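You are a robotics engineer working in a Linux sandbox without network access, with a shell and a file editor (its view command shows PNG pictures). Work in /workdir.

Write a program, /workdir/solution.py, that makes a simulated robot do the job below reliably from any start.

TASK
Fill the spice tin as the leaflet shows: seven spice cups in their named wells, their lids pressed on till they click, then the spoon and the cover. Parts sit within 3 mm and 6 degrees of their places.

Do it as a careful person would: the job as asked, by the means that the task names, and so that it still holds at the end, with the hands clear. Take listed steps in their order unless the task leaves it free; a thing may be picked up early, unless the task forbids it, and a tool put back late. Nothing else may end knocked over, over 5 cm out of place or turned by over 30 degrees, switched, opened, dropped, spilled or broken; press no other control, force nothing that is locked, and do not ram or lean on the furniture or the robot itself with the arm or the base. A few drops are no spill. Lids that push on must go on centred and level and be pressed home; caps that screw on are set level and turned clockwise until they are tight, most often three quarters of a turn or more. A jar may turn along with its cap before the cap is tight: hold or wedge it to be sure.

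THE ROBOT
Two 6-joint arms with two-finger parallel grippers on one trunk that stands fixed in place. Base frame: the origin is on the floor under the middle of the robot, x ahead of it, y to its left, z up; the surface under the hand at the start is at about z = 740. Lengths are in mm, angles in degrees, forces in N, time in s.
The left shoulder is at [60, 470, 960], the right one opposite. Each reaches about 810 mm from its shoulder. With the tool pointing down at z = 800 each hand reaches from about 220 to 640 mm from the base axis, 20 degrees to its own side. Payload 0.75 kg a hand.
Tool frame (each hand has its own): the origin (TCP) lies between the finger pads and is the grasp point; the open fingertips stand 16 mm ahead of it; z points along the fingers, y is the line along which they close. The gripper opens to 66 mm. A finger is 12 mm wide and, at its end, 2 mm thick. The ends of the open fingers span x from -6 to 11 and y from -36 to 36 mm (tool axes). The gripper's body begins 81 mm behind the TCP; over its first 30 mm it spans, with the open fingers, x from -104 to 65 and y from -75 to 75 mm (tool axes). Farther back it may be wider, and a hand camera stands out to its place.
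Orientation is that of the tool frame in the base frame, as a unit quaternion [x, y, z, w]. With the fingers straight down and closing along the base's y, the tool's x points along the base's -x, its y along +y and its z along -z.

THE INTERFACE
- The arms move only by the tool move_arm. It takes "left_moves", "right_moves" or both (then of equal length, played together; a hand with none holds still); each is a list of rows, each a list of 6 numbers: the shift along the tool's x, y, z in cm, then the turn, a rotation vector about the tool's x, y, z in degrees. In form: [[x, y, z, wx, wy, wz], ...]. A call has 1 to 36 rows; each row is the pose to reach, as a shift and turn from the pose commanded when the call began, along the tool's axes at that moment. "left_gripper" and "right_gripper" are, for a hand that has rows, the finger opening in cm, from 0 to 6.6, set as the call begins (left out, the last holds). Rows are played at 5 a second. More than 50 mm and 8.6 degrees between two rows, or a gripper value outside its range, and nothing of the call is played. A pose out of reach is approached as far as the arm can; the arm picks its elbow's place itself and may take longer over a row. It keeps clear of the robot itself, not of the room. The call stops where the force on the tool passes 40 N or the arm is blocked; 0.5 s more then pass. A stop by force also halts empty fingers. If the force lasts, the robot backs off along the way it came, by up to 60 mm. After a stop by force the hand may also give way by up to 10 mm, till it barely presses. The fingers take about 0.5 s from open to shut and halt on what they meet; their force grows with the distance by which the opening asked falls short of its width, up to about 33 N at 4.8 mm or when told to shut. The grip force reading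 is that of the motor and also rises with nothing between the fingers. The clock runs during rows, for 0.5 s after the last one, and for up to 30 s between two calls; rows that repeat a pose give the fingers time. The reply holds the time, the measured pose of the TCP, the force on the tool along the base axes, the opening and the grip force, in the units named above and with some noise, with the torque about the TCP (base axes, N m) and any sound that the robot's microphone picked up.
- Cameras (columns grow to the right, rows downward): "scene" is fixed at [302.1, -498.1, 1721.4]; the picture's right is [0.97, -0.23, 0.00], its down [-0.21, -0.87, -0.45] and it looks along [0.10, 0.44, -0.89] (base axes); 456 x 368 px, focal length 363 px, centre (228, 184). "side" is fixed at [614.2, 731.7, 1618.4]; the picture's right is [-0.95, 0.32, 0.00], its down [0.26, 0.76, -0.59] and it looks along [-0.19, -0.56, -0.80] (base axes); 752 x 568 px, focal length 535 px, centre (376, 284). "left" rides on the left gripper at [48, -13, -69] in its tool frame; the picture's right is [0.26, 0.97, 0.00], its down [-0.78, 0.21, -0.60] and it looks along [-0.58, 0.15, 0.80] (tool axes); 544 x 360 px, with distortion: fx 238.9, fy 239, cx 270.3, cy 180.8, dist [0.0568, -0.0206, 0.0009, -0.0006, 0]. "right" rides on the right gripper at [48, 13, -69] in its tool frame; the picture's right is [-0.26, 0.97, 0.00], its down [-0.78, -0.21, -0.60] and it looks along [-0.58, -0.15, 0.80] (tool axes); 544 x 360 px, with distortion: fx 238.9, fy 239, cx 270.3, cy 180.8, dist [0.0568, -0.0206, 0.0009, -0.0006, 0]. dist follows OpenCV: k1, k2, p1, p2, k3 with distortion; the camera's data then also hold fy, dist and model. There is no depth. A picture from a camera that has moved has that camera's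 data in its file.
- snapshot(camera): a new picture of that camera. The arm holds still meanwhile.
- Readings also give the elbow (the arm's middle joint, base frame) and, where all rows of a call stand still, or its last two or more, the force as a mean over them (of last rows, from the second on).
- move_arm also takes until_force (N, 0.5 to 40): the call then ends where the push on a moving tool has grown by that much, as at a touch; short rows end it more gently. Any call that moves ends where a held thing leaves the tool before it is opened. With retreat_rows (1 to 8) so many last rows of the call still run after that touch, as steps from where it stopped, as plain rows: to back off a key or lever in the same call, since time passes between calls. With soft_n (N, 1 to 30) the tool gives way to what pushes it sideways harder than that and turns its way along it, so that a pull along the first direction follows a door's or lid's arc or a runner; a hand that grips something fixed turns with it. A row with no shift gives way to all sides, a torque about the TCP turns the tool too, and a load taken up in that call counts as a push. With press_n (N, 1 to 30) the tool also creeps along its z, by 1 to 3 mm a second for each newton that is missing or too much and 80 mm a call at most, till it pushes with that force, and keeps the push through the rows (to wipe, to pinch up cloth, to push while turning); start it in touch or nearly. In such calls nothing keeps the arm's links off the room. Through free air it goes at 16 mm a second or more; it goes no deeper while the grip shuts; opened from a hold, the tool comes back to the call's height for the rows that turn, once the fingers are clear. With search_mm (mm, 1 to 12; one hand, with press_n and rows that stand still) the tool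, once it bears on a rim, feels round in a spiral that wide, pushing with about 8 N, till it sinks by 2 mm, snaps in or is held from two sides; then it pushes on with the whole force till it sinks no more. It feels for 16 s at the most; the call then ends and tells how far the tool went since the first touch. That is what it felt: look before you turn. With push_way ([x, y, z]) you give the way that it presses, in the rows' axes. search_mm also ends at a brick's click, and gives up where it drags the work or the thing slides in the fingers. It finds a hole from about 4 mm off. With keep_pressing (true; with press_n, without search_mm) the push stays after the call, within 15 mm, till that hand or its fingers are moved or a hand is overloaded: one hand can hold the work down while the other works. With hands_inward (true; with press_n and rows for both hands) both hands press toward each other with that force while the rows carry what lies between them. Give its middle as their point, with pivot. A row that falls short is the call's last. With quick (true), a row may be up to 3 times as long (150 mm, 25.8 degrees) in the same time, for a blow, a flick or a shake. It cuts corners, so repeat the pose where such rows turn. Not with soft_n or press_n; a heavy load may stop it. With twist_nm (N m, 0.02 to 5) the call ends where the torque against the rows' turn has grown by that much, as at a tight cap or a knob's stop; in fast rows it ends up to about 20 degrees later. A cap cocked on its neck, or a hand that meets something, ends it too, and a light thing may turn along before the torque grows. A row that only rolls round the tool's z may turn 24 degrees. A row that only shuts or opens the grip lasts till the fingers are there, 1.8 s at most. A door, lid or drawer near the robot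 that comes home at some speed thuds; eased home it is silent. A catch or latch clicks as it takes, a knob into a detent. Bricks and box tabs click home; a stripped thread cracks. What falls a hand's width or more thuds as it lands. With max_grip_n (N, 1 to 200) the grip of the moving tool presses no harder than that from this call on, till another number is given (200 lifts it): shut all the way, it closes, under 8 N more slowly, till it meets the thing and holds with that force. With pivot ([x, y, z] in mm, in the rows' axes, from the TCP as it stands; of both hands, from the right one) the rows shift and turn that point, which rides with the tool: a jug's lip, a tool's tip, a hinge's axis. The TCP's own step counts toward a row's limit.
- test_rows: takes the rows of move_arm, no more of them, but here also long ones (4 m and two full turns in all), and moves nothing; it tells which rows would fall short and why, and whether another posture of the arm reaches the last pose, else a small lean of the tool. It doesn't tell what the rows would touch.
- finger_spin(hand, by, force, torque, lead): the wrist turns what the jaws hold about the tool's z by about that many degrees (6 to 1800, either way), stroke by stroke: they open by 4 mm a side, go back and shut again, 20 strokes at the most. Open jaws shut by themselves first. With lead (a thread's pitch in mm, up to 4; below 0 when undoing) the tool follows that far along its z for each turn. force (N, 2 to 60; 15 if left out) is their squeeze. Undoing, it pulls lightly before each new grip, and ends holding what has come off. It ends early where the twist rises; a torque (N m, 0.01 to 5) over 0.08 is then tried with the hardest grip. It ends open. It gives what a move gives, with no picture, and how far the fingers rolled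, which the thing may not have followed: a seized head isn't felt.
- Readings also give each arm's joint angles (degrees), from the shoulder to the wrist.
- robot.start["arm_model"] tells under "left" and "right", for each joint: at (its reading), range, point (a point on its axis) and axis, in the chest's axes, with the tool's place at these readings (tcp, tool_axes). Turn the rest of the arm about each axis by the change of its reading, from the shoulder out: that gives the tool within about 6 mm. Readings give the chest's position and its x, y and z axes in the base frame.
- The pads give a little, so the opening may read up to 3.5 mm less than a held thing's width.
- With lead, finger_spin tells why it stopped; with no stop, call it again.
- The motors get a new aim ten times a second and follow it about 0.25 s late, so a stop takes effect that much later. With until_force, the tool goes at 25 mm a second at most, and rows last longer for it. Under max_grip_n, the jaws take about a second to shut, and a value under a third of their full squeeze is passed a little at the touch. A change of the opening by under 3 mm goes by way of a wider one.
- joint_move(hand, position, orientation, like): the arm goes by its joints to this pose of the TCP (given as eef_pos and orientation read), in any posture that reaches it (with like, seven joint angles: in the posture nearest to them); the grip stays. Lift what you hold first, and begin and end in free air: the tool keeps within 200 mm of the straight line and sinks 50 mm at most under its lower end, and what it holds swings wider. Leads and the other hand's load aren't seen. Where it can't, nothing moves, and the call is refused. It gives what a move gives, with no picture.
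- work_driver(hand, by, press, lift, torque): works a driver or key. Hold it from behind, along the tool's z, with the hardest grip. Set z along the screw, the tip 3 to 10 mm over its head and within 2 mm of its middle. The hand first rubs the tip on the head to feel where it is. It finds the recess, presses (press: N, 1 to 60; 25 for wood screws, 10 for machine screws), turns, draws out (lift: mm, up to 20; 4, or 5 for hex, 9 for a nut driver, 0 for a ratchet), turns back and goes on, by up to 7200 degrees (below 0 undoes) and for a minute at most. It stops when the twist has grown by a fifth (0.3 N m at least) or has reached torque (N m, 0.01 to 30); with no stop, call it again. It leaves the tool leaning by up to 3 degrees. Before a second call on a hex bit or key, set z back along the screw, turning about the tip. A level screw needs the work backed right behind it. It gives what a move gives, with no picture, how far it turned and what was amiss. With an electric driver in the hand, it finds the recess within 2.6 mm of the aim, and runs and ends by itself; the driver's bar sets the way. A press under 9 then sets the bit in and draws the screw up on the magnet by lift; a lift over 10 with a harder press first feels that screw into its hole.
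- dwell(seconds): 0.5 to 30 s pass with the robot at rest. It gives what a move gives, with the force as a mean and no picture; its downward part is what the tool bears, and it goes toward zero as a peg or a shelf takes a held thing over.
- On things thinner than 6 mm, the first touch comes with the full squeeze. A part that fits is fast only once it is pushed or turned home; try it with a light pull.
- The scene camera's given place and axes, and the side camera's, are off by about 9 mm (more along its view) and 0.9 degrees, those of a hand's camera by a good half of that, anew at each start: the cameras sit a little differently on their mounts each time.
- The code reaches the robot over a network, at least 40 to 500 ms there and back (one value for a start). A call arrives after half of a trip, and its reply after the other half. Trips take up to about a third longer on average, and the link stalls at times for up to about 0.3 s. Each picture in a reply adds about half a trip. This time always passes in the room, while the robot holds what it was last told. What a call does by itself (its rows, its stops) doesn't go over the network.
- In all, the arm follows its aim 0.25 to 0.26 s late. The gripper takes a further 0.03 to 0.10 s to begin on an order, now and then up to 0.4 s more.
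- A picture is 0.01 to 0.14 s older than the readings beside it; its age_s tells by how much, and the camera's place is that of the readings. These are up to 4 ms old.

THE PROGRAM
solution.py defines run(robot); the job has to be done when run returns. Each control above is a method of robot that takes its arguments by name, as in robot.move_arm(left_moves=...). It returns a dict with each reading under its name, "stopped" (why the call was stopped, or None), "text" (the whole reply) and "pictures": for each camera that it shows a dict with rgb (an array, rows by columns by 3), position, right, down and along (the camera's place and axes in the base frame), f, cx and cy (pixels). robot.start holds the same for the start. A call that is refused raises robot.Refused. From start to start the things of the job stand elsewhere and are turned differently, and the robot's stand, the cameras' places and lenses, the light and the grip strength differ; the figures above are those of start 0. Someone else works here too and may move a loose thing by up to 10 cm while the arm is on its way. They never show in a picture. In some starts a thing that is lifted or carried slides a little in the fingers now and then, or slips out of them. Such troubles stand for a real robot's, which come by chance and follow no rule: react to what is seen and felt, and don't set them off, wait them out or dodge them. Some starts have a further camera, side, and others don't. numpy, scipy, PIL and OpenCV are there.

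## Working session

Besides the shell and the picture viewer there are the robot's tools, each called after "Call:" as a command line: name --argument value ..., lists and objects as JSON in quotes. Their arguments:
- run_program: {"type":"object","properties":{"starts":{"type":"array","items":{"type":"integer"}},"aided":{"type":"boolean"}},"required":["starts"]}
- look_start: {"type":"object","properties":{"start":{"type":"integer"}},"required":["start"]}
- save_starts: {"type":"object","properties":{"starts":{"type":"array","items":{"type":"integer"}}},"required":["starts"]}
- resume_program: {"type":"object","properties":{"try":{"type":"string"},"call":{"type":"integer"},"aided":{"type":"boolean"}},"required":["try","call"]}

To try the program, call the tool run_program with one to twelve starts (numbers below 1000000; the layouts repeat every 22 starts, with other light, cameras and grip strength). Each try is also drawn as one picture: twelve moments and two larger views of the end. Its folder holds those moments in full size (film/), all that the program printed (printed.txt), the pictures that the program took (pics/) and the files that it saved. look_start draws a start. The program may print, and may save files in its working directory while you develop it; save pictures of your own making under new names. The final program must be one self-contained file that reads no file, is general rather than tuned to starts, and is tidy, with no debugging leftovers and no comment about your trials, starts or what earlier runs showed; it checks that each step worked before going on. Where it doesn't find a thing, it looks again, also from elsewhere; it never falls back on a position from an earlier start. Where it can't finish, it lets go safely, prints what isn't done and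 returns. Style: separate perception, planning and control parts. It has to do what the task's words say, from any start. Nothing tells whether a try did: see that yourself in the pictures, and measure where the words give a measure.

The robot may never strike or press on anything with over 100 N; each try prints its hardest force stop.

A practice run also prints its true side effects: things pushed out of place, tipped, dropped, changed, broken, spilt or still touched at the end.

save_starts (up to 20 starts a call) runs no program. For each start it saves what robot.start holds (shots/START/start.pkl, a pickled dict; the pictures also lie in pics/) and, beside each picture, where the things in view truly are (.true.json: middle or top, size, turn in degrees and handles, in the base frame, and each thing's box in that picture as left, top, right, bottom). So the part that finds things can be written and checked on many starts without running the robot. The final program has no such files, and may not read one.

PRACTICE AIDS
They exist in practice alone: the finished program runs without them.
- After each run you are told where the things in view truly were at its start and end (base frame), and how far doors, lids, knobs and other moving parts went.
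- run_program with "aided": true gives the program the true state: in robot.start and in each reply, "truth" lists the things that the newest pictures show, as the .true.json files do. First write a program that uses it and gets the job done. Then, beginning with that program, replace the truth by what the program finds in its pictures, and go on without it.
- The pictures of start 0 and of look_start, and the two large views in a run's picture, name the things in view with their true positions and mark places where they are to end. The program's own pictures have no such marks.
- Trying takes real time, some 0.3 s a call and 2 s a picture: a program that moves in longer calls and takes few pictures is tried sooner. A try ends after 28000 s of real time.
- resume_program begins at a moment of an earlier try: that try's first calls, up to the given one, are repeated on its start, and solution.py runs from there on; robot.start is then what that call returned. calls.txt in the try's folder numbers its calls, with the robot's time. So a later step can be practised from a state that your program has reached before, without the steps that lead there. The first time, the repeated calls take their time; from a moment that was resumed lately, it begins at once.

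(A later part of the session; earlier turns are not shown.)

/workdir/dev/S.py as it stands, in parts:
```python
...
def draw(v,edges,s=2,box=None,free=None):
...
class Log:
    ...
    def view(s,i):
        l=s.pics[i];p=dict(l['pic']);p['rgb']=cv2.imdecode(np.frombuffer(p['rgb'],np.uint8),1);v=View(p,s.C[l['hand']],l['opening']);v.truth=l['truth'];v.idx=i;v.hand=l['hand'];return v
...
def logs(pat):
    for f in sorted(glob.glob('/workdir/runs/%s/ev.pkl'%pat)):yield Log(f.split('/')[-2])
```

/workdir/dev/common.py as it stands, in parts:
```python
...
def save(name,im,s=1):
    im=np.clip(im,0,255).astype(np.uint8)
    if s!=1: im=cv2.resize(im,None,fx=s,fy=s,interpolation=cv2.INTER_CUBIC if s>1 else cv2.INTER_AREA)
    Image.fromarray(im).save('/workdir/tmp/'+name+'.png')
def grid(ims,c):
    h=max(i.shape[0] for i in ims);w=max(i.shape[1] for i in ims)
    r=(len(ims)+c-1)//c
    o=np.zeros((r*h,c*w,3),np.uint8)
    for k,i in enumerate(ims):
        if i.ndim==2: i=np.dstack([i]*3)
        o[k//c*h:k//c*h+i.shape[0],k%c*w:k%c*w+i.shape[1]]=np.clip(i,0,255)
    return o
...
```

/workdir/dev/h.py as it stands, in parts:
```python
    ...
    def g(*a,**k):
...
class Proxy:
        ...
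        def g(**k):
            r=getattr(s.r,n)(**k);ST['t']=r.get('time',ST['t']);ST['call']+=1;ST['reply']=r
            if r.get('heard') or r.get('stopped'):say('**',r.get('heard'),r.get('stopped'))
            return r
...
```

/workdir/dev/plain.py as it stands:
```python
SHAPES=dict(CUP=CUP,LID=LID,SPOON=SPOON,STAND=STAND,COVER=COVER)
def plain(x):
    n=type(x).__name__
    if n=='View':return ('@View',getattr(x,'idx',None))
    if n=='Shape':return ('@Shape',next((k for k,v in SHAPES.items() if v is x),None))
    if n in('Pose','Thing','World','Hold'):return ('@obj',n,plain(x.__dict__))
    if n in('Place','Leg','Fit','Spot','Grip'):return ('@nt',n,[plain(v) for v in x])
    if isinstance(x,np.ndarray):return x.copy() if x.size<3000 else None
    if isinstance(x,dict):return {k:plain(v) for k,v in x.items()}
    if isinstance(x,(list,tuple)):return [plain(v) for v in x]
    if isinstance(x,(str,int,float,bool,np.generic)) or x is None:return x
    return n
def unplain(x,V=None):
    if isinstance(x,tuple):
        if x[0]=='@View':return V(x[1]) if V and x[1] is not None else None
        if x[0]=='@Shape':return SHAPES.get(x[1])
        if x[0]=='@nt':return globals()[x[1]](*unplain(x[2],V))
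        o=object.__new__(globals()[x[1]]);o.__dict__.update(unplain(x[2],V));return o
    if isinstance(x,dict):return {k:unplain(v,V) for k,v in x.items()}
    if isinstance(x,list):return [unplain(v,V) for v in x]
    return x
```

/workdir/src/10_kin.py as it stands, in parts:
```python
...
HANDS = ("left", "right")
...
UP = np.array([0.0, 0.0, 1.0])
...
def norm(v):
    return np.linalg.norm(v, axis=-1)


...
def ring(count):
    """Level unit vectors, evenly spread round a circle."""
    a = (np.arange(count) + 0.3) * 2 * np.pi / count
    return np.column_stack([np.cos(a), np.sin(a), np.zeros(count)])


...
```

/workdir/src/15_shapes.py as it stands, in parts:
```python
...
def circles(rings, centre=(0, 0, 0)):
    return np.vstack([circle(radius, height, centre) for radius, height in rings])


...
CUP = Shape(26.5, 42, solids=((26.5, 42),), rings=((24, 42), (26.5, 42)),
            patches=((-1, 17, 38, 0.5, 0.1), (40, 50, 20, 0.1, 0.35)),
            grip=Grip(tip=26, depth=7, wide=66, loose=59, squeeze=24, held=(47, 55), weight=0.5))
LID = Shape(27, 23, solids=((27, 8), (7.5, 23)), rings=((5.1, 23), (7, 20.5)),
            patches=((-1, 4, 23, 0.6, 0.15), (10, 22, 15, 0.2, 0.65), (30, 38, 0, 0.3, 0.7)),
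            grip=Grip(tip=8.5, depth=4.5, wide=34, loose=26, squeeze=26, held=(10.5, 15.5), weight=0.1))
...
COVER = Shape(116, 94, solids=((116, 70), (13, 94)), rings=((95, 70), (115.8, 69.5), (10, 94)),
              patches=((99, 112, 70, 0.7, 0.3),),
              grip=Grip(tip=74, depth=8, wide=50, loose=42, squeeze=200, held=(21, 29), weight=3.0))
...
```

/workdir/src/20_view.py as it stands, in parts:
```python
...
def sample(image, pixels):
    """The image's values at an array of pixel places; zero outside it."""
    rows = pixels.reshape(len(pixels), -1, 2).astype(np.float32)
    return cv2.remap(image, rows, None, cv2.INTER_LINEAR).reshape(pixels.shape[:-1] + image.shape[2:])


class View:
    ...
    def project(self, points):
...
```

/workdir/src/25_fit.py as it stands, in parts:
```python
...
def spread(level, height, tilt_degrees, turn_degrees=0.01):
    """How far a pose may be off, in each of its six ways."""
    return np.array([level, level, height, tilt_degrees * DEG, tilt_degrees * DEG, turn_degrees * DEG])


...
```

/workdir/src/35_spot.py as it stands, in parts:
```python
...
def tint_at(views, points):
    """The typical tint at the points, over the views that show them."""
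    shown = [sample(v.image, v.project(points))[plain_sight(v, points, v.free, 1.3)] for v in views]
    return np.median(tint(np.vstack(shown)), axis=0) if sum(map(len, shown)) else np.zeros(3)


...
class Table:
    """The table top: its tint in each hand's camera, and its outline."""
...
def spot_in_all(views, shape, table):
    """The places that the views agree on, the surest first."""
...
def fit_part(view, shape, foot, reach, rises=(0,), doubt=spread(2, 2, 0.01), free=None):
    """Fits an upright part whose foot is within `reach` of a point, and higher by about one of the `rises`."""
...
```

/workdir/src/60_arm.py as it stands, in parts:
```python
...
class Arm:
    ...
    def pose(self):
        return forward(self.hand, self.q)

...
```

Call:
run_program --starts '[117,121,122,123,124,125,126,127,129,130]'

```text
start 117: the simulator could not run this start; take another

start 121: the program ran to its end; ended at 682 s after 419 calls; force stops 0; side effects: none; picture: runs/018_start121/film.png
truly, at the start (base frame, mm): spice tin middle [480.0, 159.0, 760.0], turned 91.0 degrees; garam masala cup middle [444.0, 575.0, 761.0], turned -109.0 degrees; turmeric cup middle [662.0, 514.0, 761.0], turned -116.0 degrees; chilli cup middle [392.0, 456.0, 761.0], turned -142.0 degrees; cardamom cup middle [553.0, 555.0, 761.0], turned 91.0 degrees; mustard cup middle [553.0, 331.0, 761.0], turned 88.0 degrees; coriander cup middle [384.0, 340.0, 761.0], turned 54.0 degrees; mace cup middle [295.0, 440.0, 761.0], turned -165.0 degrees; spice spoon middle [460.0, -15.0, 774.0], turned -112.0 degrees; tin cover middle [511.0, -187.0, 787.0], turned 95.0 degrees; cup lid middle [316.0, 222.0, 751.0], turned 87.0 degrees; cup lid middle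 [305.0, 138.0, 751.0], turned -81.0 degrees; cup lid middle [315.0, 57.0, 751.0], turned -76.0 degrees; cup lid middle [300.0, -25.0, 751.0], turned -84.0 degrees; cup lid middle [330.0, -142.0, 751.0], turned -93.0 degrees; cup lid middle [331.0, -251.0, 751.0], turned 26.0 degrees
truly, at the end (base frame, mm): spice tin middle [480.0, 159.0, 760.0], turned 91.0 degrees; garam masala cup middle [479.0, 159.0, 765.0], turned -131.0 degrees; turmeric cup middle [480.0, 228.0, 765.0], turned 172.0 degrees; chilli cup middle [420.0, 193.0, 765.0], turned -147.0 degrees; cardamom cup middle [421.0, 124.0, 765.0], turned 21.0 degrees; mustard cup middle [482.0, 91.0, 765.0], turned 8.0 degrees; coriander cup middle [540.0, 126.0, 765.0], turned 148.0 degrees; mace cup middle [539.0, 193.0, 765.0], turned -126.0 degrees; spice spoon middle [569.0, 161.0, 786.0], turned -88.0 degrees; tin cover middle [480.0, 160.0, 801.0], turned 97.0 degrees; cup lid middle [479.0, 159.0, 793.0], turned 149.0 degrees; cup lid middle [540.0, 126.0, 793.0], turned -15.0 degrees; cup lid middle [539.0, 193.0, 793.0], turned -11.0 degrees; cup lid middle [420.0, 193.0, 793.0], turned -94.0 degrees; cup lid middle [480.0, 228.0, 793.0], turned -94.0 degrees; cup lid middle [421.0, 124.0, 793.0], turned -4.0 degrees
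Setback: the chilli cup is not where it was.
The tin is filled and covered.

start 122: the program ran to its end; ended at 670 s after 401 calls; force stops 0; side effects: none; picture: runs/018_start122/film.png
truly, at the start (base frame, mm): spice tin middle [501.0, 100.0, 760.0], turned -87.0 degrees; garam masala cup middle [461.0, 375.0, 761.0], turned 134.0 degrees; turmeric cup middle [651.0, 378.0, 761.0], turned -8.0 degrees; chilli cup middle [380.0, 366.0, 761.0], turned -3.0 degrees; cardamom cup middle [553.0, 516.0, 761.0], turned -50.0 degrees; mustard cup middle [296.0, 532.0, 761.0], turned 46.0 degrees; coriander cup middle [590.0, 286.0, 761.0], turned -71.0 degrees; mace cup middle [327.0, 210.0, 761.0], turned 35.0 degrees; spice spoon middle [389.0, -86.0, 774.0], turned -86.0 degrees; tin cover middle [547.0, -192.0, 787.0], turned 178.0 degrees; cup lid middle [281.0, 361.0, 751.0], turned 169.0 degrees; cup lid middle [313.0, 60.0, 751.0], turned -74.0 degrees; cup lid middle [297.0, -84.0, 751.0], turned -130.0 degrees; cup lid middle [307.0, -384.0, 751.0], turned 139.0 degrees; cup lid middle [360.0, -193.0, 751.0], turned 177.0 degrees; cup lid middle [319.0, -277.0, 751.0], turned 98.0 degrees
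truly, at the end (base frame, mm): spice tin middle [501.0, 101.0, 760.0], turned -87.0 degrees; garam masala cup middle [502.0, 100.0, 765.0], turned -153.0 degrees; turmeric cup middle [506.0, 33.0, 765.0], turned -69.0 degrees; chilli cup middle [561.0, 70.0, 765.0], turned 34.0 degrees; cardamom cup middle [558.0, 138.0, 765.0], turned -89.0 degrees; mustard cup middle [497.0, 169.0, 765.0], turned 48.0 degrees; coriander cup middle [441.0, 132.0, 765.0], turned -98.0 degrees; mace cup middle [445.0, 64.0, 765.0], turned 56.0 degrees; spice spoon middle [412.0, 96.0, 786.0], turned -87.0 degrees; tin cover middle [502.0, 100.0, 801.0], turned 165.0 degrees; cup lid middle [561.0, 70.0, 793.0], turned -124.0 degrees; cup lid middle [558.0, 138.0, 793.0], turned -20.0 degrees; cup lid middle [497.0, 169.0, 793.0], turned -116.0 degrees; cup lid middle [502.0, 100.0, 793.0], turned 108.0 degrees; cup lid middle [441.0, 132.0, 793.0], turned 173.0 degrees; cup lid middle [506.0, 33.0, 793.0], turned 56.0 degrees
The tin is filled and covered.

start 123: the program ran to its end; ended at 694 s after 414 calls; force stops 0; side effects: none; picture: runs/018_start123/film.png
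truly, at the start (base frame, mm): spice tin middle [468.0, 90.0, 760.0], turned -88.0 degrees; garam masala cup middle [514.0, 273.0, 761.0], turned -44.0 degrees; turmeric cup middle [380.0, 600.0, 761.0], turned -73.0 degrees; chilli cup middle [289.0, 247.0, 761.0], turned 131.0 degrees; cardamom cup middle [523.0, 477.0, 761.0], turned 119.0 degrees; mustard cup middle [263.0, 490.0, 761.0], turned 57.0 degrees; coriander cup middle [388.0, 472.0, 761.0], turned -138.0 degrees; mace cup middle [329.0, 357.0, 761.0], turned 52.0 degrees; spice spoon middle [353.0, -72.0, 774.0], turned -92.0 degrees; tin cover middle [472.0, -241.0, 787.0], turned -83.0 degrees; cup lid middle [239.0, 352.0, 751.0], turned -133.0 degrees; cup lid middle [252.0, -249.0, 751.0], turned 51.0 degrees; cup lid middle [265.0, -4.0, 751.0], turned -63.0 degrees; cup lid middle [291.0, 143.0, 751.0], turned 147.0 degrees; cup lid middle [307.0, -432.0, 751.0], turned 175.0 degrees; cup lid middle [269.0, -120.0, 751.0], turned -65.0 degrees
truly, at the end (base frame, mm): spice tin middle [468.0, 90.0, 760.0], turned -88.0 degrees; garam masala cup middle [467.0, 90.0, 765.0], turned -34.0 degrees; turmeric cup middle [471.0, 23.0, 765.0], turned -127.0 degrees; chilli cup middle [528.0, 59.0, 765.0], turned -155.0 degrees; cardamom cup middle [526.0, 126.0, 765.0], turned 93.0 degrees; mustard cup middle [466.0, 158.0, 765.0], turned 101.0 degrees; coriander cup middle [409.0, 122.0, 765.0], turned -135.0 degrees; mace cup middle [411.0, 54.0, 765.0], turned 72.0 degrees; spice spoon middle [379.0, 87.0, 786.0], turned -88.0 degrees; tin cover middle [468.0, 91.0, 801.0], turned -101.0 degrees; cup lid middle [528.0, 59.0, 793.0], turned -48.0 degrees; cup lid middle [411.0, 54.0, 793.0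], turned -5.0 degrees; cup lid middle [526.0, 126.0, 793.0], turned -3.0 degrees; cup lid middle [467.0, 90.0, 793.0], turned -154.0 degrees; cup lid middle [409.0, 122.0, 793.0], turned 155.0 degrees; cup lid middle [466.0, 158.0, 793.0], turned -50.0 degrees
The tin is filled and covered.

start 124: the program ran to its end; ended at 1021 s after 476 calls; force stops 0; side effects: none; picture: runs/018_start124/film.png
truly, at the start (base frame, mm): spice tin middle [543.0, 10.0, 760.0], turned -87.0 degrees; garam masala cup middle [370.0, 115.0, 761.0], turned 84.0 degrees; turmeric cup middle [467.0, 494.0, 761.0], turned -174.0 degrees; chilli cup middle [416.0, 218.0, 761.0], turned 79.0 degrees; cardamom cup middle [456.0, 333.0, 761.0], turned -92.0 degrees; mustard cup middle [351.0, 343.0, 761.0], turned -85.0 degrees; coriander cup middle [578.0, 366.0, 761.0], turned 113.0 degrees; mace cup middle [551.0, 479.0, 761.0], turned 39.0 degrees; spice spoon middle [427.0, -192.0, 774.0], turned -86.0 degrees; tin cover middle [585.0, -317.0, 787.0], turned -90.0 degrees; cup lid middle [335.0, 228.0, 751.0], turned -173.0 degrees; cup lid middle [378.0, 15.0, 751.0], turned -89.0 degrees; cup lid middle [346.0, -91.0, 751.0], turned -70.0 degrees; cup lid middle [347.0, -170.0, 751.0], turned -92.0 degrees; cup lid middle [413.0, -272.0, 751.0], turned 167.0 degrees; cup lid middle [327.0, -456.0, 751.0], turned -144.0 degrees
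truly, at the end (base frame, mm): spice tin middle [545.0, 9.0, 760.0], turned -87.0 degrees; garam masala cup middle [545.0, 9.0, 765.0], turned 134.0 degrees; turmeric cup middle [548.0, -59.0, 765.0], turned 180.0 degrees; chilli cup middle [605.0, -22.0, 765.0], turned 54.0 degrees; cardamom cup middle [602.0, 45.0, 765.0], turned -69.0 degrees; mustard cup middle [542.0, 76.0, 765.0], turned -65.0 degrees; coriander cup middle [485.0, 41.0, 765.0], turned 98.0 degrees; mace cup middle [488.0, -27.0, 765.0], turned -47.0 degrees; spice spoon middle [455.0, 5.0, 786.0], turned -86.0 degrees; tin cover middle [545.0, 9.0, 801.0], turned -91.0 degrees; cup lid middle [602.0, 45.0, 793.0], turned -115.0 degrees; cup lid middle [485.0, 41.0, 793.0], turned -59.0 degrees; cup lid middle [542.0, 76.0, 793.0], turned -46.0 degrees; cup lid middle [545.0, 9.0, 793.0], turned -143.0 degrees; cup lid middle [488.0, -27.0, 793.0], turned 148.0 degrees; cup lid middle [605.0, -22.0, 793.0], turned -167.0 degrees
Setback: the move stopped: stopped in row 11 (right hand): the held thing left the tool; the commanded pose is now the measured one.
Setback: the move stopped: stopped in row 9 (left hand): the held thing left the tool; the commanded pose is now the measured one.
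The tin is filled and covered.

start 125: the simulator could not run this start; take another

start 126: the simulator could not run this start; take another

start 127: the program ran to its end; ended at 908 s after 470 calls; force stops 0; side effects: none; picture: runs/018_start127/film.png
truly, at the start (base frame, mm): spice tin middle [487.0, 106.0, 760.0], turned -93.0 degrees; garam masala cup middle [318.0, 589.0, 761.0], turned 86.0 degrees; turmeric cup middle [467.0, 582.0, 761.0], turned -36.0 degrees; chilli cup middle [314.0, 330.0, 761.0], turned 179.0 degrees; cardamom cup middle [754.0, 480.0, 761.0], turned -53.0 degrees; mustard cup middle [610.0, 282.0, 761.0], turned 51.0 degrees; coriander cup middle [706.0, 361.0, 761.0], turned -69.0 degrees; mace cup middle [415.0, 444.0, 761.0], turned -142.0 degrees; spice spoon middle [446.0, -63.0, 774.0], turned -116.0 degrees; tin cover middle [554.0, -249.0, 787.0], turned -91.0 degrees; cup lid middle [317.0, 191.0, 751.0], turned -103.0 degrees; cup lid middle [299.0, 96.0, 751.0], turned 26.0 degrees; cup lid middle [361.0, -308.0, 751.0], turned -162.0 degrees; cup lid middle [340.0, -79.0, 751.0], turned 37.0 degrees; cup lid middle [331.0, -212.0, 751.0], turned -87.0 degrees; cup lid middle [309.0, -397.0, 751.0], turned -126.0 degrees
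truly, at the end (base frame, mm): spice tin middle [488.0, 105.0, 760.0], turned -93.0 degrees; garam masala cup middle [488.0, 104.0, 765.0], turned 70.0 degrees; turmeric cup middle [484.0, 36.0, 765.0], turned -83.0 degrees; chilli cup middle [545.0, 67.0, 765.0], turned -131.0 degrees; cardamom cup middle [549.0, 136.0, 765.0], turned -117.0 degrees; mustard cup middle [492.0, 173.0, 765.0], turned 17.0 degrees; coriander cup middle [432.0, 142.0, 765.0], turned -130.0 degrees; mace cup middle [428.0, 74.0, 765.0], turned -152.0 degrees; spice spoon middle [399.0, 110.0, 786.0], turned -93.0 degrees; tin cover middle [488.0, 106.0, 801.0], turned -92.0 degrees; cup lid middle [549.0, 136.0, 793.0], turned -36.0 degrees; cup lid middle [492.0, 173.0, 793.0], turned 73.0 degrees; cup lid middle [484.0, 36.0, 793.0], turned 164.0 degrees; cup lid middle [545.0, 67.0, 793.0], turned 60.0 degrees; cup lid middle [432.0, 142.0, 793.0], turned -114.0 degrees; cup lid middle [488.0, 104.0, 793.0], turned -159.0 degrees
Setback: the lid is not where it was.
Setback: the lid is not where it was.
The tin is filled and covered.

start 129: the program ran to its end; ended at 726 s after 413 calls; force stops 0; side effects: none; picture: runs/018_start129/film.png
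truly, at the start (base frame, mm): spice tin middle [470.0, -8.0, 760.0], turned -87.0 degrees; garam masala cup middle [595.0, 171.0, 761.0], turned 17.0 degrees; turmeric cup middle [516.0, 416.0, 761.0], turned 31.0 degrees; chilli cup middle [291.0, 300.0, 761.0], turned -68.0 degrees; cardamom cup middle [417.0, 340.0, 761.0], turned 169.0 degrees; mustard cup middle [321.0, 462.0, 761.0], turned -9.0 degrees; coriander cup middle [645.0, 297.0, 761.0], turned 134.0 degrees; mace cup middle [504.0, 182.0, 761.0], turned -28.0 degrees; spice spoon middle [338.0, -170.0, 774.0], turned -90.0 degrees; tin cover middle [481.0, -322.0, 787.0], turned -95.0 degrees; cup lid middle [325.0, 168.0, 751.0], turned -87.0 degrees; cup lid middle [255.0, -195.0, 751.0], turned -53.0 degrees; cup lid middle [262.0, -70.0, 751.0], turned 3.0 degrees; cup lid middle [235.0, -284.0, 751.0], turned 143.0 degrees; cup lid middle [249.0, -459.0, 751.0], turned -173.0 degrees; cup lid middle [266.0, -374.0, 751.0], turned -88.0 degrees
truly, at the end (base frame, mm): spice tin middle [471.0, -9.0, 760.0], turned -87.0 degrees; garam masala cup middle [471.0, -10.0, 765.0], turned -8.0 degrees; turmeric cup middle [475.0, -77.0, 765.0], turned 38.0 degrees; chilli cup middle [532.0, -40.0, 765.0], turned 7.0 degrees; cardamom cup middle [528.0, 28.0, 765.0], turned -179.0 degrees; mustard cup middle [467.0, 58.0, 765.0], turned -5.0 degrees; coriander cup middle [410.0, 21.0, 765.0], turned 93.0 degrees; mace cup middle [414.0, -47.0, 765.0], turned -27.0 degrees; spice spoon middle [382.0, -15.0, 786.0], turned -88.0 degrees; tin cover middle [471.0, -10.0, 801.0], turned -96.0 degrees; cup lid middle [467.0, 58.0, 793.0], turned -42.0 degrees; cup lid middle [410.0, 21.0, 793.0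], turned -100.0 degrees; cup lid middle [528.0, 28.0, 793.0], turned 51.0 degrees; cup lid middle [471.0, -10.0, 793.0], turned 10.0 degrees; cup lid middle [532.0, -40.0, 793.0], turned 117.0 degrees; cup lid middle [414.0, -47.0, 793.0], turned -152.0 degrees
Setback: the move stopped: stopped in row 10 (left hand): the held thing left the tool; the commanded pose is now the measured one.
The tin is filled and covered.

start 130: the simulator could not run this start; take another
```

```bash
cd /workdir; ls runs | grep 018; for r in 124 129; do grep -B5 -A14 "\*\*.*left the tool" runs/018_start$r/trace.txt | grep -v "!!" | cut -c1-150; done; grep -B6 -A9 "!! grasp" runs/018_start127/trace.txt | cut -c1-150
```

```text
018_start117
018_start121
018_start122
018_start123
018_start124
018_start125
018_start126
018_start127
018_start129
018_start130
 300  125    settle [347.7  84.  801.5] 1.50 -> None [348.5  84.6 803.3] F [0.9 0.1 2.4] w 66.0
 306  128    lower [347.7  84.  780.5] -> 0.74 [348.1  84.1 781.2] F [-1.7 -2.   2.5] w 66.0
 309  130    set_fingers 0 24 -> None [347.6  84.  781.3] F [ 3.7  5.5 -0.1] w 52.4
 309  130   = [-19.3  -0.   37.3]
 309  130   PUT 
 313  131    ** None stopped in row 11 (right hand): the held thing left the tool; the commanded pose is now the measured one
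 313  131   RECOVER 
 316  133    set_fingers 10.00 -> None [397.5  78.5 847.7] F [ 5.4  7.9 -3.6] w 10.0
 319  135    FIND_AGAIN chilli[396.7  75.4 740. ]
 330  138     look v41 left [463.5  97.9 928. ] w 66.0
 335  140     look v42 left [414.6  97.9 928. ] w 66.0
 338  142     look v43 left [365.5 173.4 928.5] w 66.0
 338  142   CLOSE_IN chilli[374.8  94.7 740. ] leg(right c11 l43 h97>69 tin)
 350  145    look v44 right [374.1  87.3 864.1] w 66.0
 350  145   = True
 350  145   GRASP chilli[376.1  96.  740. ] leg(right c11 l43 h97>69 tin)
 353  147    look v45 right [376.1  86.5 810.6] w 66.0
 353  147    fit_part v45 CUP [376.1  96.  740. ] 40 -> fit([376.4  95.5 740. ] t0.0 s0.73/1.00)
 356  148    settle [377.4  87.2 800.7] 1.50 -> None [378.   87.2 801.6] F [-4.  -4.9  3. ] w 66.0
--
 400  170    settle [458.9 502.3 800.7] 1.50 -> None [460.2 502.8 799.5] F [0.3 0.3 3.1] w 66.0
 404  172    lower [458.9 502.3 779.7] -> -0.90 [460.3 502.8 778.8] F [0.7 0.  3.9] w 66.0
 407  174    set_fingers 0 24 -> None [460.9 503.5 778.8] F [-5.2 -2.6  0.9] w 52.0
 407  174   = [-20.3   0.1  34.1]
 407  174   PUT 
 410  175    ** None stopped in row 9 (left hand): the held thing left the tool; the commanded pose is now the measured one
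 410  175   RECOVER 
 414  177    set_fingers 10.00 -> None [475.3 496.7 841.4] F [ 3.6  1.1 -4.1] w 10.0
 417  179    FIND_AGAIN turmeric[473.3 496.8 740. ]
 420  181     look v50 left [416.1 552.5 930.8] w 66.0
 424  183     look v51 left [514.5 550.2 930.6] w 66.0
 431  185     look v52 left [514.5 474.6 929.5] w 66.0
 431  185   CLOSE_IN turmeric[461.4 493.5 740. ] leg(left c11 l43 h-57>-59 tin)
 438  187    look v53 left [456.4 500.8 866.6] w 66.0
 438  187   = True
 438  187   GRASP turmeric[461.4 494.2 740. ] leg(left c11 l43 h-57>-59 tin)
 441  189    look v54 left [456.  501.4 811.8] w 66.0
 441  189    fit_part v54 CUP [461.4 494.2 740. ] 40 -> fit([461.4 494.7 741. ] t0.0 s0.96/1.00)
 443  190    settle [456.8 501.7 800.7] 1.50 -> None [457.  501.9 800.1] F [-4.7 -2.   3.7] w 66.0
 187  104    settle [298.2 305.2 802.1] 1.50 -> None [298.5 305.7 801.5] F [1.4 0.  1.9] w 65.9
 191  106    lower [298.2 305.2 781.1] -> -0.02 [299.2 305.6 781. ] F [ 1.6 -0.7  3.3] w 65.9
 194  108    set_fingers 0 24 -> None [299.4 306.  781. ] F [ 2.1  0.4 -0.4] w 52.2
 194  108   = [-14.5   0.1  39.3]
 194  108   PUT 
 197  109    ** None stopped in row 10 (left hand): the held thing left the tool; the commanded pose is now the measured one
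 197  109   RECOVER 
 200  111    set_fingers 10.00 -> None [315.  292.  842.7] F [ 2.4 -1.3  0.4] w 10.0
 203  113    FIND_AGAIN chilli[313.  291.6 740. ]
 205  115     look v38 left [394.  382.9 930. ] w 66.0
 208  117     look v39 left [392.1 229.9 930.6] w 66.0
 213  119     look v40 left [340.9 306.4 929.9] w 66.0
 213  119   CLOSE_IN chilli[296.  292.1 740. ] leg(left c7 l33 h-127>-59 tin)
 218  121    look v41 left [302.3 297.4 867.5] w 66.0
 218  121   = True
 218  121   GRASP chilli[296.  292.1 740. ] leg(left c7 l33 h-127>-59 tin)
 221  123    look v42 left [302.4 297.2 816.2] w 66.0
 221  123    fit_part v42 CUP [296.  292.1 740. ] 40 -> fit([296.2 292.2 740.8] t0.0 s1.00/1.00)
 224  125    settle [300.6 298.1 802.1] 1.50 -> None [301.7 297.7 802.2] F [ 2.1 -0.5  1.4] w 66.0
 685  336   CLOSE_IN lid[ 427.1 -440.2  740. ] leg(right c5 l28 h83>80 tin)
 691  338    look v96 right [ 426.6 -447.7  867.9] w 65.5
 691  338   = True
 691  338   GRASP lid[ 427.1 -427.3  740. ] leg(right c5 l28 h83>80 tin)
 693  340    look v97 right [ 427.  -435.6  796.1] w 33.6
 693  340    fit_part v97 LID [ 427.1 -427.3  740. ] 40 -> fit([ 427.7 -442.4  740.1] t0.0 s0.46/1.00)
 693  340    !! grasp Setback('the lid is not where it was')
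 693  340   RECOVER 
 696  342    set_fingers 43.60 -> None [ 428.6 -436.   796. ] F [ 3.2 -0.9 -2.7] w 43.5
 699  343   CLOSE_IN lid[ 427.1 -427.3  740. ] leg(right c5 l28 h85>80 tin)
 700  345    look v98 right [ 427.5 -434.9  868.1] w 65.5
 700  345   = True
 700  345   GRASP lid[ 427.9 -423.5  740. ] leg(right c5 l28 h85>80 tin)
 703  347    look v99 right [ 427.6 -431.8  795.4] w 33.6
 703  347    fit_part v99 LID [ 427.9 -423.5  740. ] 40 -> fit([ 427.6 -442.3  740.2] t0.0 s0.57/1.00)
 703  347    !! grasp Setback('the lid is not where it was')
 703  347   RECOVER 
 706  349    set_fingers 43.60 -> None [ 427.1 -431.9  795.1] F [ 0.9  0.3 -1.6] w 43.5
 709  350   CLOSE_IN lid[ 427.9 -423.5  740. ] leg(right c5 l28 h85>80 tin)
 710  352    look v100 right [ 428.2 -431.9  867.8] w 65.5
 710  352   = False
 710  352   CLOSE_IN lid[ 427.9 -441.7  740. ] leg(right c5 l28 h82>80 tin)
 713  354    look v101 right [ 426.9 -450.7  868.1] w 65.5
 713  354   = False
 713  354   CLOSE_IN lid[ 418.1 -430.3  740. ] leg(right c5 l28 h84>80 tin)
```

```bash
cd /workdir/dev && ls ../runs/018_start117 ../runs/018_start125; tail -3 ../runs/018_start117/trace.txt ../runs/018_start125/trace.txt 2>&1 | cut -c1-150; grep -A14 "look v101" ../runs/018_start127/trace.txt | cut -c1-130; python - <<'E'
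from S import *
L=Log('018_start127');ims=[]
f=np.array([427.6,-442.3,740])
for i in range(96,104):
    v=L.view(i);ims.append(draw(v,f+circles(LID.rings+((27,8),)),3,(f+UP*15,60)))
save('a',grid(ims,4))
E
```

```text
../runs/018_start117:
pics
printed.txt
solution.py
trace.txt

../runs/018_start125:
pics
printed.txt
solution.py
trace.txt
tail: option used in invalid context -- 3
 713  354    look v101 right [ 426.9 -450.7  868.1] w 65.5
 713  354   = False
 713  354   CLOSE_IN lid[ 418.1 -430.3  740. ] leg(right c5 l28 h84>80 tin)
 715  356    look v102 right [ 417.4 -438.7  867.8] w 65.5
 715  356   = True
 715  356   GRASP lid[ 427.9 -440.9  740. ] leg(right c5 l28 h84>80 tin)
 718  358    look v103 right [ 428.6 -448.6  796.3] w 33.6
 718  358    fit_part v103 LID [ 427.9 -440.9  740. ] 40 -> fit([ 426.3 -441.7  740. ] t0.0 s0.32/1.00)
 720  359    settle [ 425.5 -449.7  783.5] 1.50 -> None [ 426.5 -449.8  784.3] F [1.7 0.2 3.9] w 33.6
 723  361    lower [ 425.5 -449.7  764. ] -> 1.03 [ 427.3 -449.7  765.1] F [-7.6  1.   6.4] w 33.6
 726  363    set_fingers 0 26 -> None [ 427.4 -449.7  765.5] F [-3.   0.4  0.6] w 12.6
 726  363   = [-5.2 -0.  26.2]
 726  363   PUT 
 734  365    look v104 right [429.4  64.2 851.7] w 12.6
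 734  365    fit_part v104 LID [432.   72.  826.1] 4 -> fit([430.9  72.9 826.1] t0.0 s0.68/1.00)
```

View /workdir/tmp/a.png

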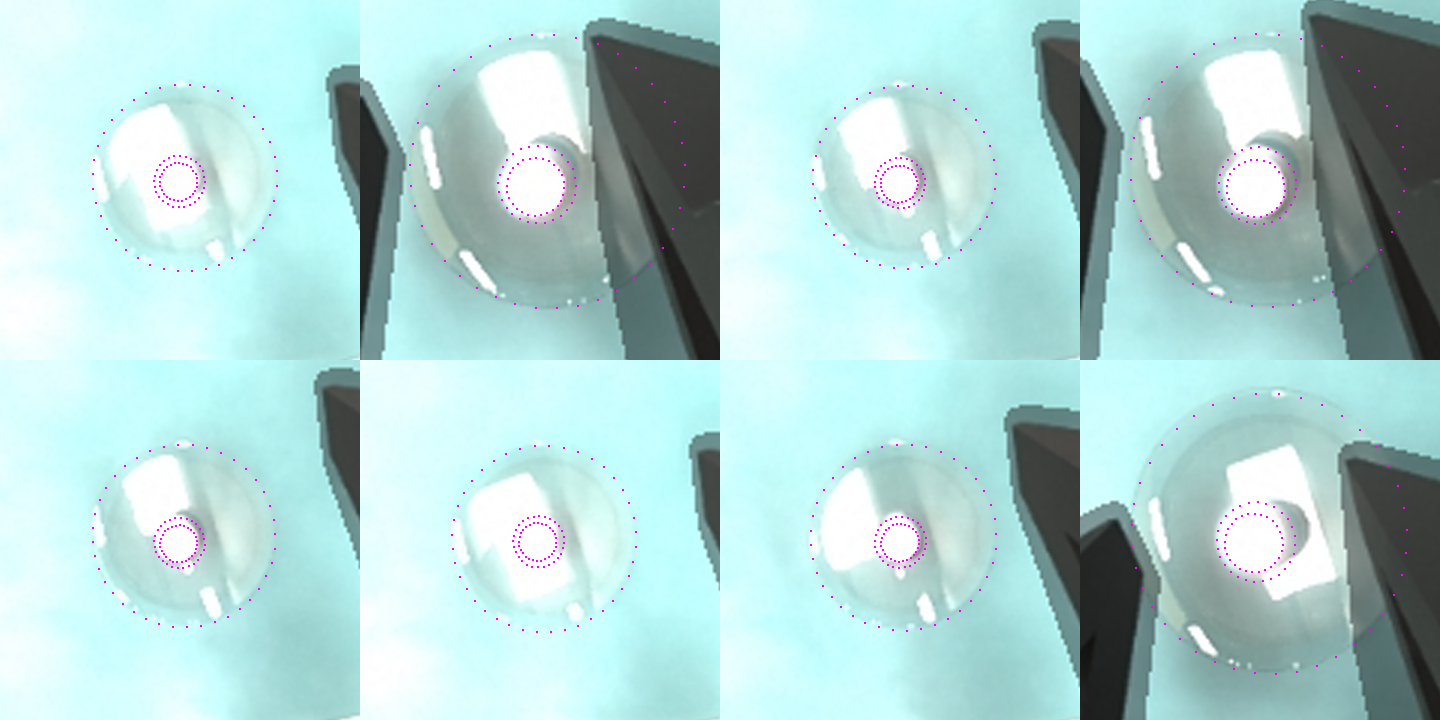

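```bash
cd /workdir/dev && for n in 117 125 126 130; do wc -l ../runs/018_start$n/trace.txt; tail -n 2 ../runs/018_start$n/trace.txt | cut -c1-150; tail -c 400 ../runs/018_start$n/printed.txt; ls -l --time-style=full-iso ../runs/018_start$n/trace.txt; done; free -m; python - <<'E'
from S import *
for L in list(logs('016*'))+list(logs('017*'))+list(logs('018*')):
    o=[]
    for i,e in enumerate(L.ev):
        if e['name']=='grasp' and unplain(e['args'][1]).shape is LID:
            f=unplain(next(x for x in L.ev[i:] if x['name']=='fit_part'),L.view);v,sh,foot=f['args'][:3];g=[]
            for u in (L.view(v.idx-1),v):
                P=f['out'].pose.p+np.vstack([ring(40)*r for r in (9,12)])+UP*23;g.append(int(100*np.mean(sample(u.image,u.project(P)).min(-1)>225)))
            if max(g)>3 or f['out'].support<.65:o.append((v.idx,g,int(100*f['out'].support),round(float(norm(f['out'].pose.p-foot)),1)))
    if o:print(L.name,o)
E
```

```text
49 ../runs/018_start117/trace.txt
 112   60  look v27 left [ 248.4  272.1 1000. ] w 66.0
 112   60  TAKE_STOCK 
-rw-r--r-- 1 agent agent 3061 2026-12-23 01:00:52.637470048 +0000 ../runs/018_start117/trace.txt
49 ../runs/018_start125/trace.txt
 114   60  look v27 left [532.1 460.3 998.1] w 66.0
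 114   60  TAKE_STOCK 
-rw-r--r-- 1 agent agent 3064 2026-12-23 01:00:52.657470048 +0000 ../runs/018_start125/trace.txt
49 ../runs/018_start126/trace.txt
 122   60  look v27 left [420.4 547.  999.6] w 66.0
 122   60  TAKE_STOCK 
-rw-r--r-- 1 agent agent 3073 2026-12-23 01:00:58.505470262 +0000 ../runs/018_start126/trace.txt
49 ../runs/018_start130/trace.txt
 111   60  look v27 left [451.6 529.4 999.2] w 66.0
 111   60  TAKE_STOCK 
-rw-r--r-- 1 agent agent 3026 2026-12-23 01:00:45.857469800 +0000 ../runs/018_start130/trace.txt
               total        used        free      shared  buff/cache   available
Mem:            3984         365        3287          13         557        3618
Swap:              0           0           0
016_start1 [(73, [32, 15], 89, 0.3)]
016_start10 [(69, [12, 10], 80, 0.7), (73, [28, 16], 73, 0.2), (77, [27, 5], 83, 0.3), (81, [46, 18], 83, 0.5), (85, [38, 16], 87, 0.4), (89, [36, 13], 87, 0.5)]
016_start2 [(67, [47, 12], 92, 0.2), (71, [36, 16], 85, 0.6)]
016_start3 [(69, [30, 16], 85, 0.8), (77, [5, 12], 82, 0.4), (81, [48, 17], 85, 0.6)]
016_start4 [(87, [2, 17], 98, 0.8), (91, [26, 11], 73, 0.5), (95, [70, 31], 60, 0.3)]
016_start5 [(85, [22, 6], 89, 0.2), (89, [40, 22], 85, 0.7), (93, [36, 11], 92, 0.3), (96, [33, 13], 89, 0.5)]
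016_start6 [(81, [0, 7], 98, 0.7), (85, [25, 17], 94, 0.8), (89, [23, 17], 76, 0.4), (93, [50, 16], 60, 0.9)]
016_start8 [(69, [31, 12], 85, 0.2), (77, [6, 12], 87, 0.7), (80, [2, 6], 85, 0.6), (87, [10, 22], 83, 0.6)]
017_start10 [(63, [8, 10], 82, 0.3), (67, [26, 17], 78, 0.4), (71, [27, 5], 82, 0.8), (75, [45, 20], 83, 0.4), (79, [37, 16], 85, 0.7), (83, [23, 0], 94, 0.7)]
017_start18 [(74, [32, 2], 94, 0.4), (78, [43, 16], 82, 1.0), (82, [58, 27], 96, 0.6)]
017_start2 [(67, [50, 10], 83, 0.4), (71, [37, 16], 87, 0.7), (79, [3, 5], 96, 0.9)]
017_start5 [(74, [20, 0], 85, 0.3), (78, [22, 1], 92, 0.5), (82, [32, 0], 83, 0.6), (86, [40, 12], 96, 0.7)]
017_start8 [(70, [23, 12], 89, 0.3), (81, [0, 5], 87, 0.4), (85, [27, 12], 85, 0.1), (88, [3, 16], 87, 0.3)]
017_start9 [(57, [1, 0], 1, 4.1), (72, [6, 13], 91, 0.5), (77, [47, 36], 92, 0.7), (81, [30, 18], 62, 0.8), (84, [36, 26], 92, 0.3), (88, [16, 13], 48, 0.7), (90, [20, 13], 44, 0.6), (92, [17, 13], 50, 0.3), (94, [20, 16], 41, 0.6), (96, [20, 13], 53, 0.6), (98, [16, 13], 44, 0.8), (100, [16, 12], 50, 0.7), (102, [18, 16], 44, 1.0), (104, [15, 16], 42, 0.4), (106, [20, 15], 48, 0.3), (108, [18, 16], 48, 0.3), (110, [21, 16], 48, 0.3), (112, [20, 16], 42, 0.6), (114, [21, 16], 46, 0.2), (116, [22, 13], 66, 0.8), (119, [7, 16], 100, 0.5)]
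018_start121 [(76, [31, 17], 98, 0.4), (80, [27, 15], 87, 0.4), (85, [1, 10], 82, 0.3)]
018_start122 [(57, [3, 5], 96, 0.3), (69, [23, 10], 73, 0.8), (73, [28, 16], 67, 0.4), (81, [10, 1], 87, 0.6)]
018_start123 [(82, [8, 16], 87, 0.3), (86, [28, 13], 78, 0.9), (90, [61, 30], 71, 0.7)]
018_start124 [(82, [6, 6], 89, 0.4), (86, [10, 0], 94, 0.4), (94, [21, 5], 98, 0.2)]
018_start127 [(89, [5, 7], 94, 0.5), (93, [65, 38], 37, 6.0), (97, [63, 16], 46, 15.1), (99, [30, 12], 57, 18.7), (103, [27, 35], 32, 1.8), (111, [40, 6], 64, 1.4)]
018_start129 [(70, [38, 8], 60, 0.5), (74, [5, 0], 73, 0.4), (78, [25, 8], 76, 0.6), (82, [22, 5], 76, 0.3)]
```

```bash
cd /workdir/dev && python - <<'E' &
from S import *
import resource
cv2.setNumThreads(1)
m=lambda:resource.getrusage(0).ru_maxrss//1024
print('base',m());L=Log('018_start122');print('log',m())
e=next(e for e in L.ev if e['name']=='take_stock');V=[L.view(i) for i in range(e['pic']+1)];tin=unplain(e['world']).tin;print('views',m())
T=Table({h:tint_at([v for v in V if v.hand==h][:8],tin.p+ring(60)*145) for h in HANDS},V,tin.p);print('table',m())
for sh in (LID,CUP,COVER):t=time.time();spot_in_all(V,sh,T);print(m(),time.time()-t)
E
cd /workdir/dev; python - <<'E'
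from S import *
cv2.setNumThreads(1)
L4=LID._replace(rings=LID.rings+((23,4.5),(26.8,7.5)));R=[]
for L in logs('01[678]*'):
    for i,e in enumerate(L.ev):
        if e['name']=='grasp' and unplain(e['args'][1]).shape is LID:
            f=unplain(next(x for x in L.ev[i:] if x['name']=='fit_part'),L.view);v,sh,foot=f['args'][:3];ref=f['out'].pose.p
            if f['out'].support<.1:continue
            r=[]
            for u in (L.view(v.idx-1),v):
                for s in (LID,L4):g=fit_part(u,s,foot,30,doubt=spread(3,1,.01));r+=[norm(g.pose.p-ref),g.support]
            R.append(r)
            if max(r[::2])>1.2:print(L.name,v.idx,np.array(r))
R=np.array(R);print(np.percentile(R,[1,10,50,90],axis=0))
E
wait
```

```text
018_start127 93 [1.36 0.36 1.4  0.39 0.   0.38 2.24 0.44]
018_start127 97 [14.32  0.16  0.72  0.37  0.    0.46  0.4   0.5 ]
018_start127 99 [0.61 0.43 1.25 0.46 0.   0.57 0.3  0.56]
018_start127 103 [1.94 0.52 1.4  0.51 0.   0.32 1.46 0.4 ]
018_start127 111 [1.2  0.55 1.16 0.49 0.   0.64 0.09 0.69]
[[0.09 0.37 0.09 0.38 0.   0.4  0.01 0.29]
 [0.17 0.5  0.18 0.44 0.   0.54 0.02 0.44]
 [0.37 0.7  0.37 0.65 0.   0.89 0.07 0.73]
 [0.68 0.88 0.72 0.78 0.   1.   0.17 0.83]]
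base 95
log 120
views 208
table 225
326 10.624681949615479
350 11.629470825195312
567 24.580310583114624
```

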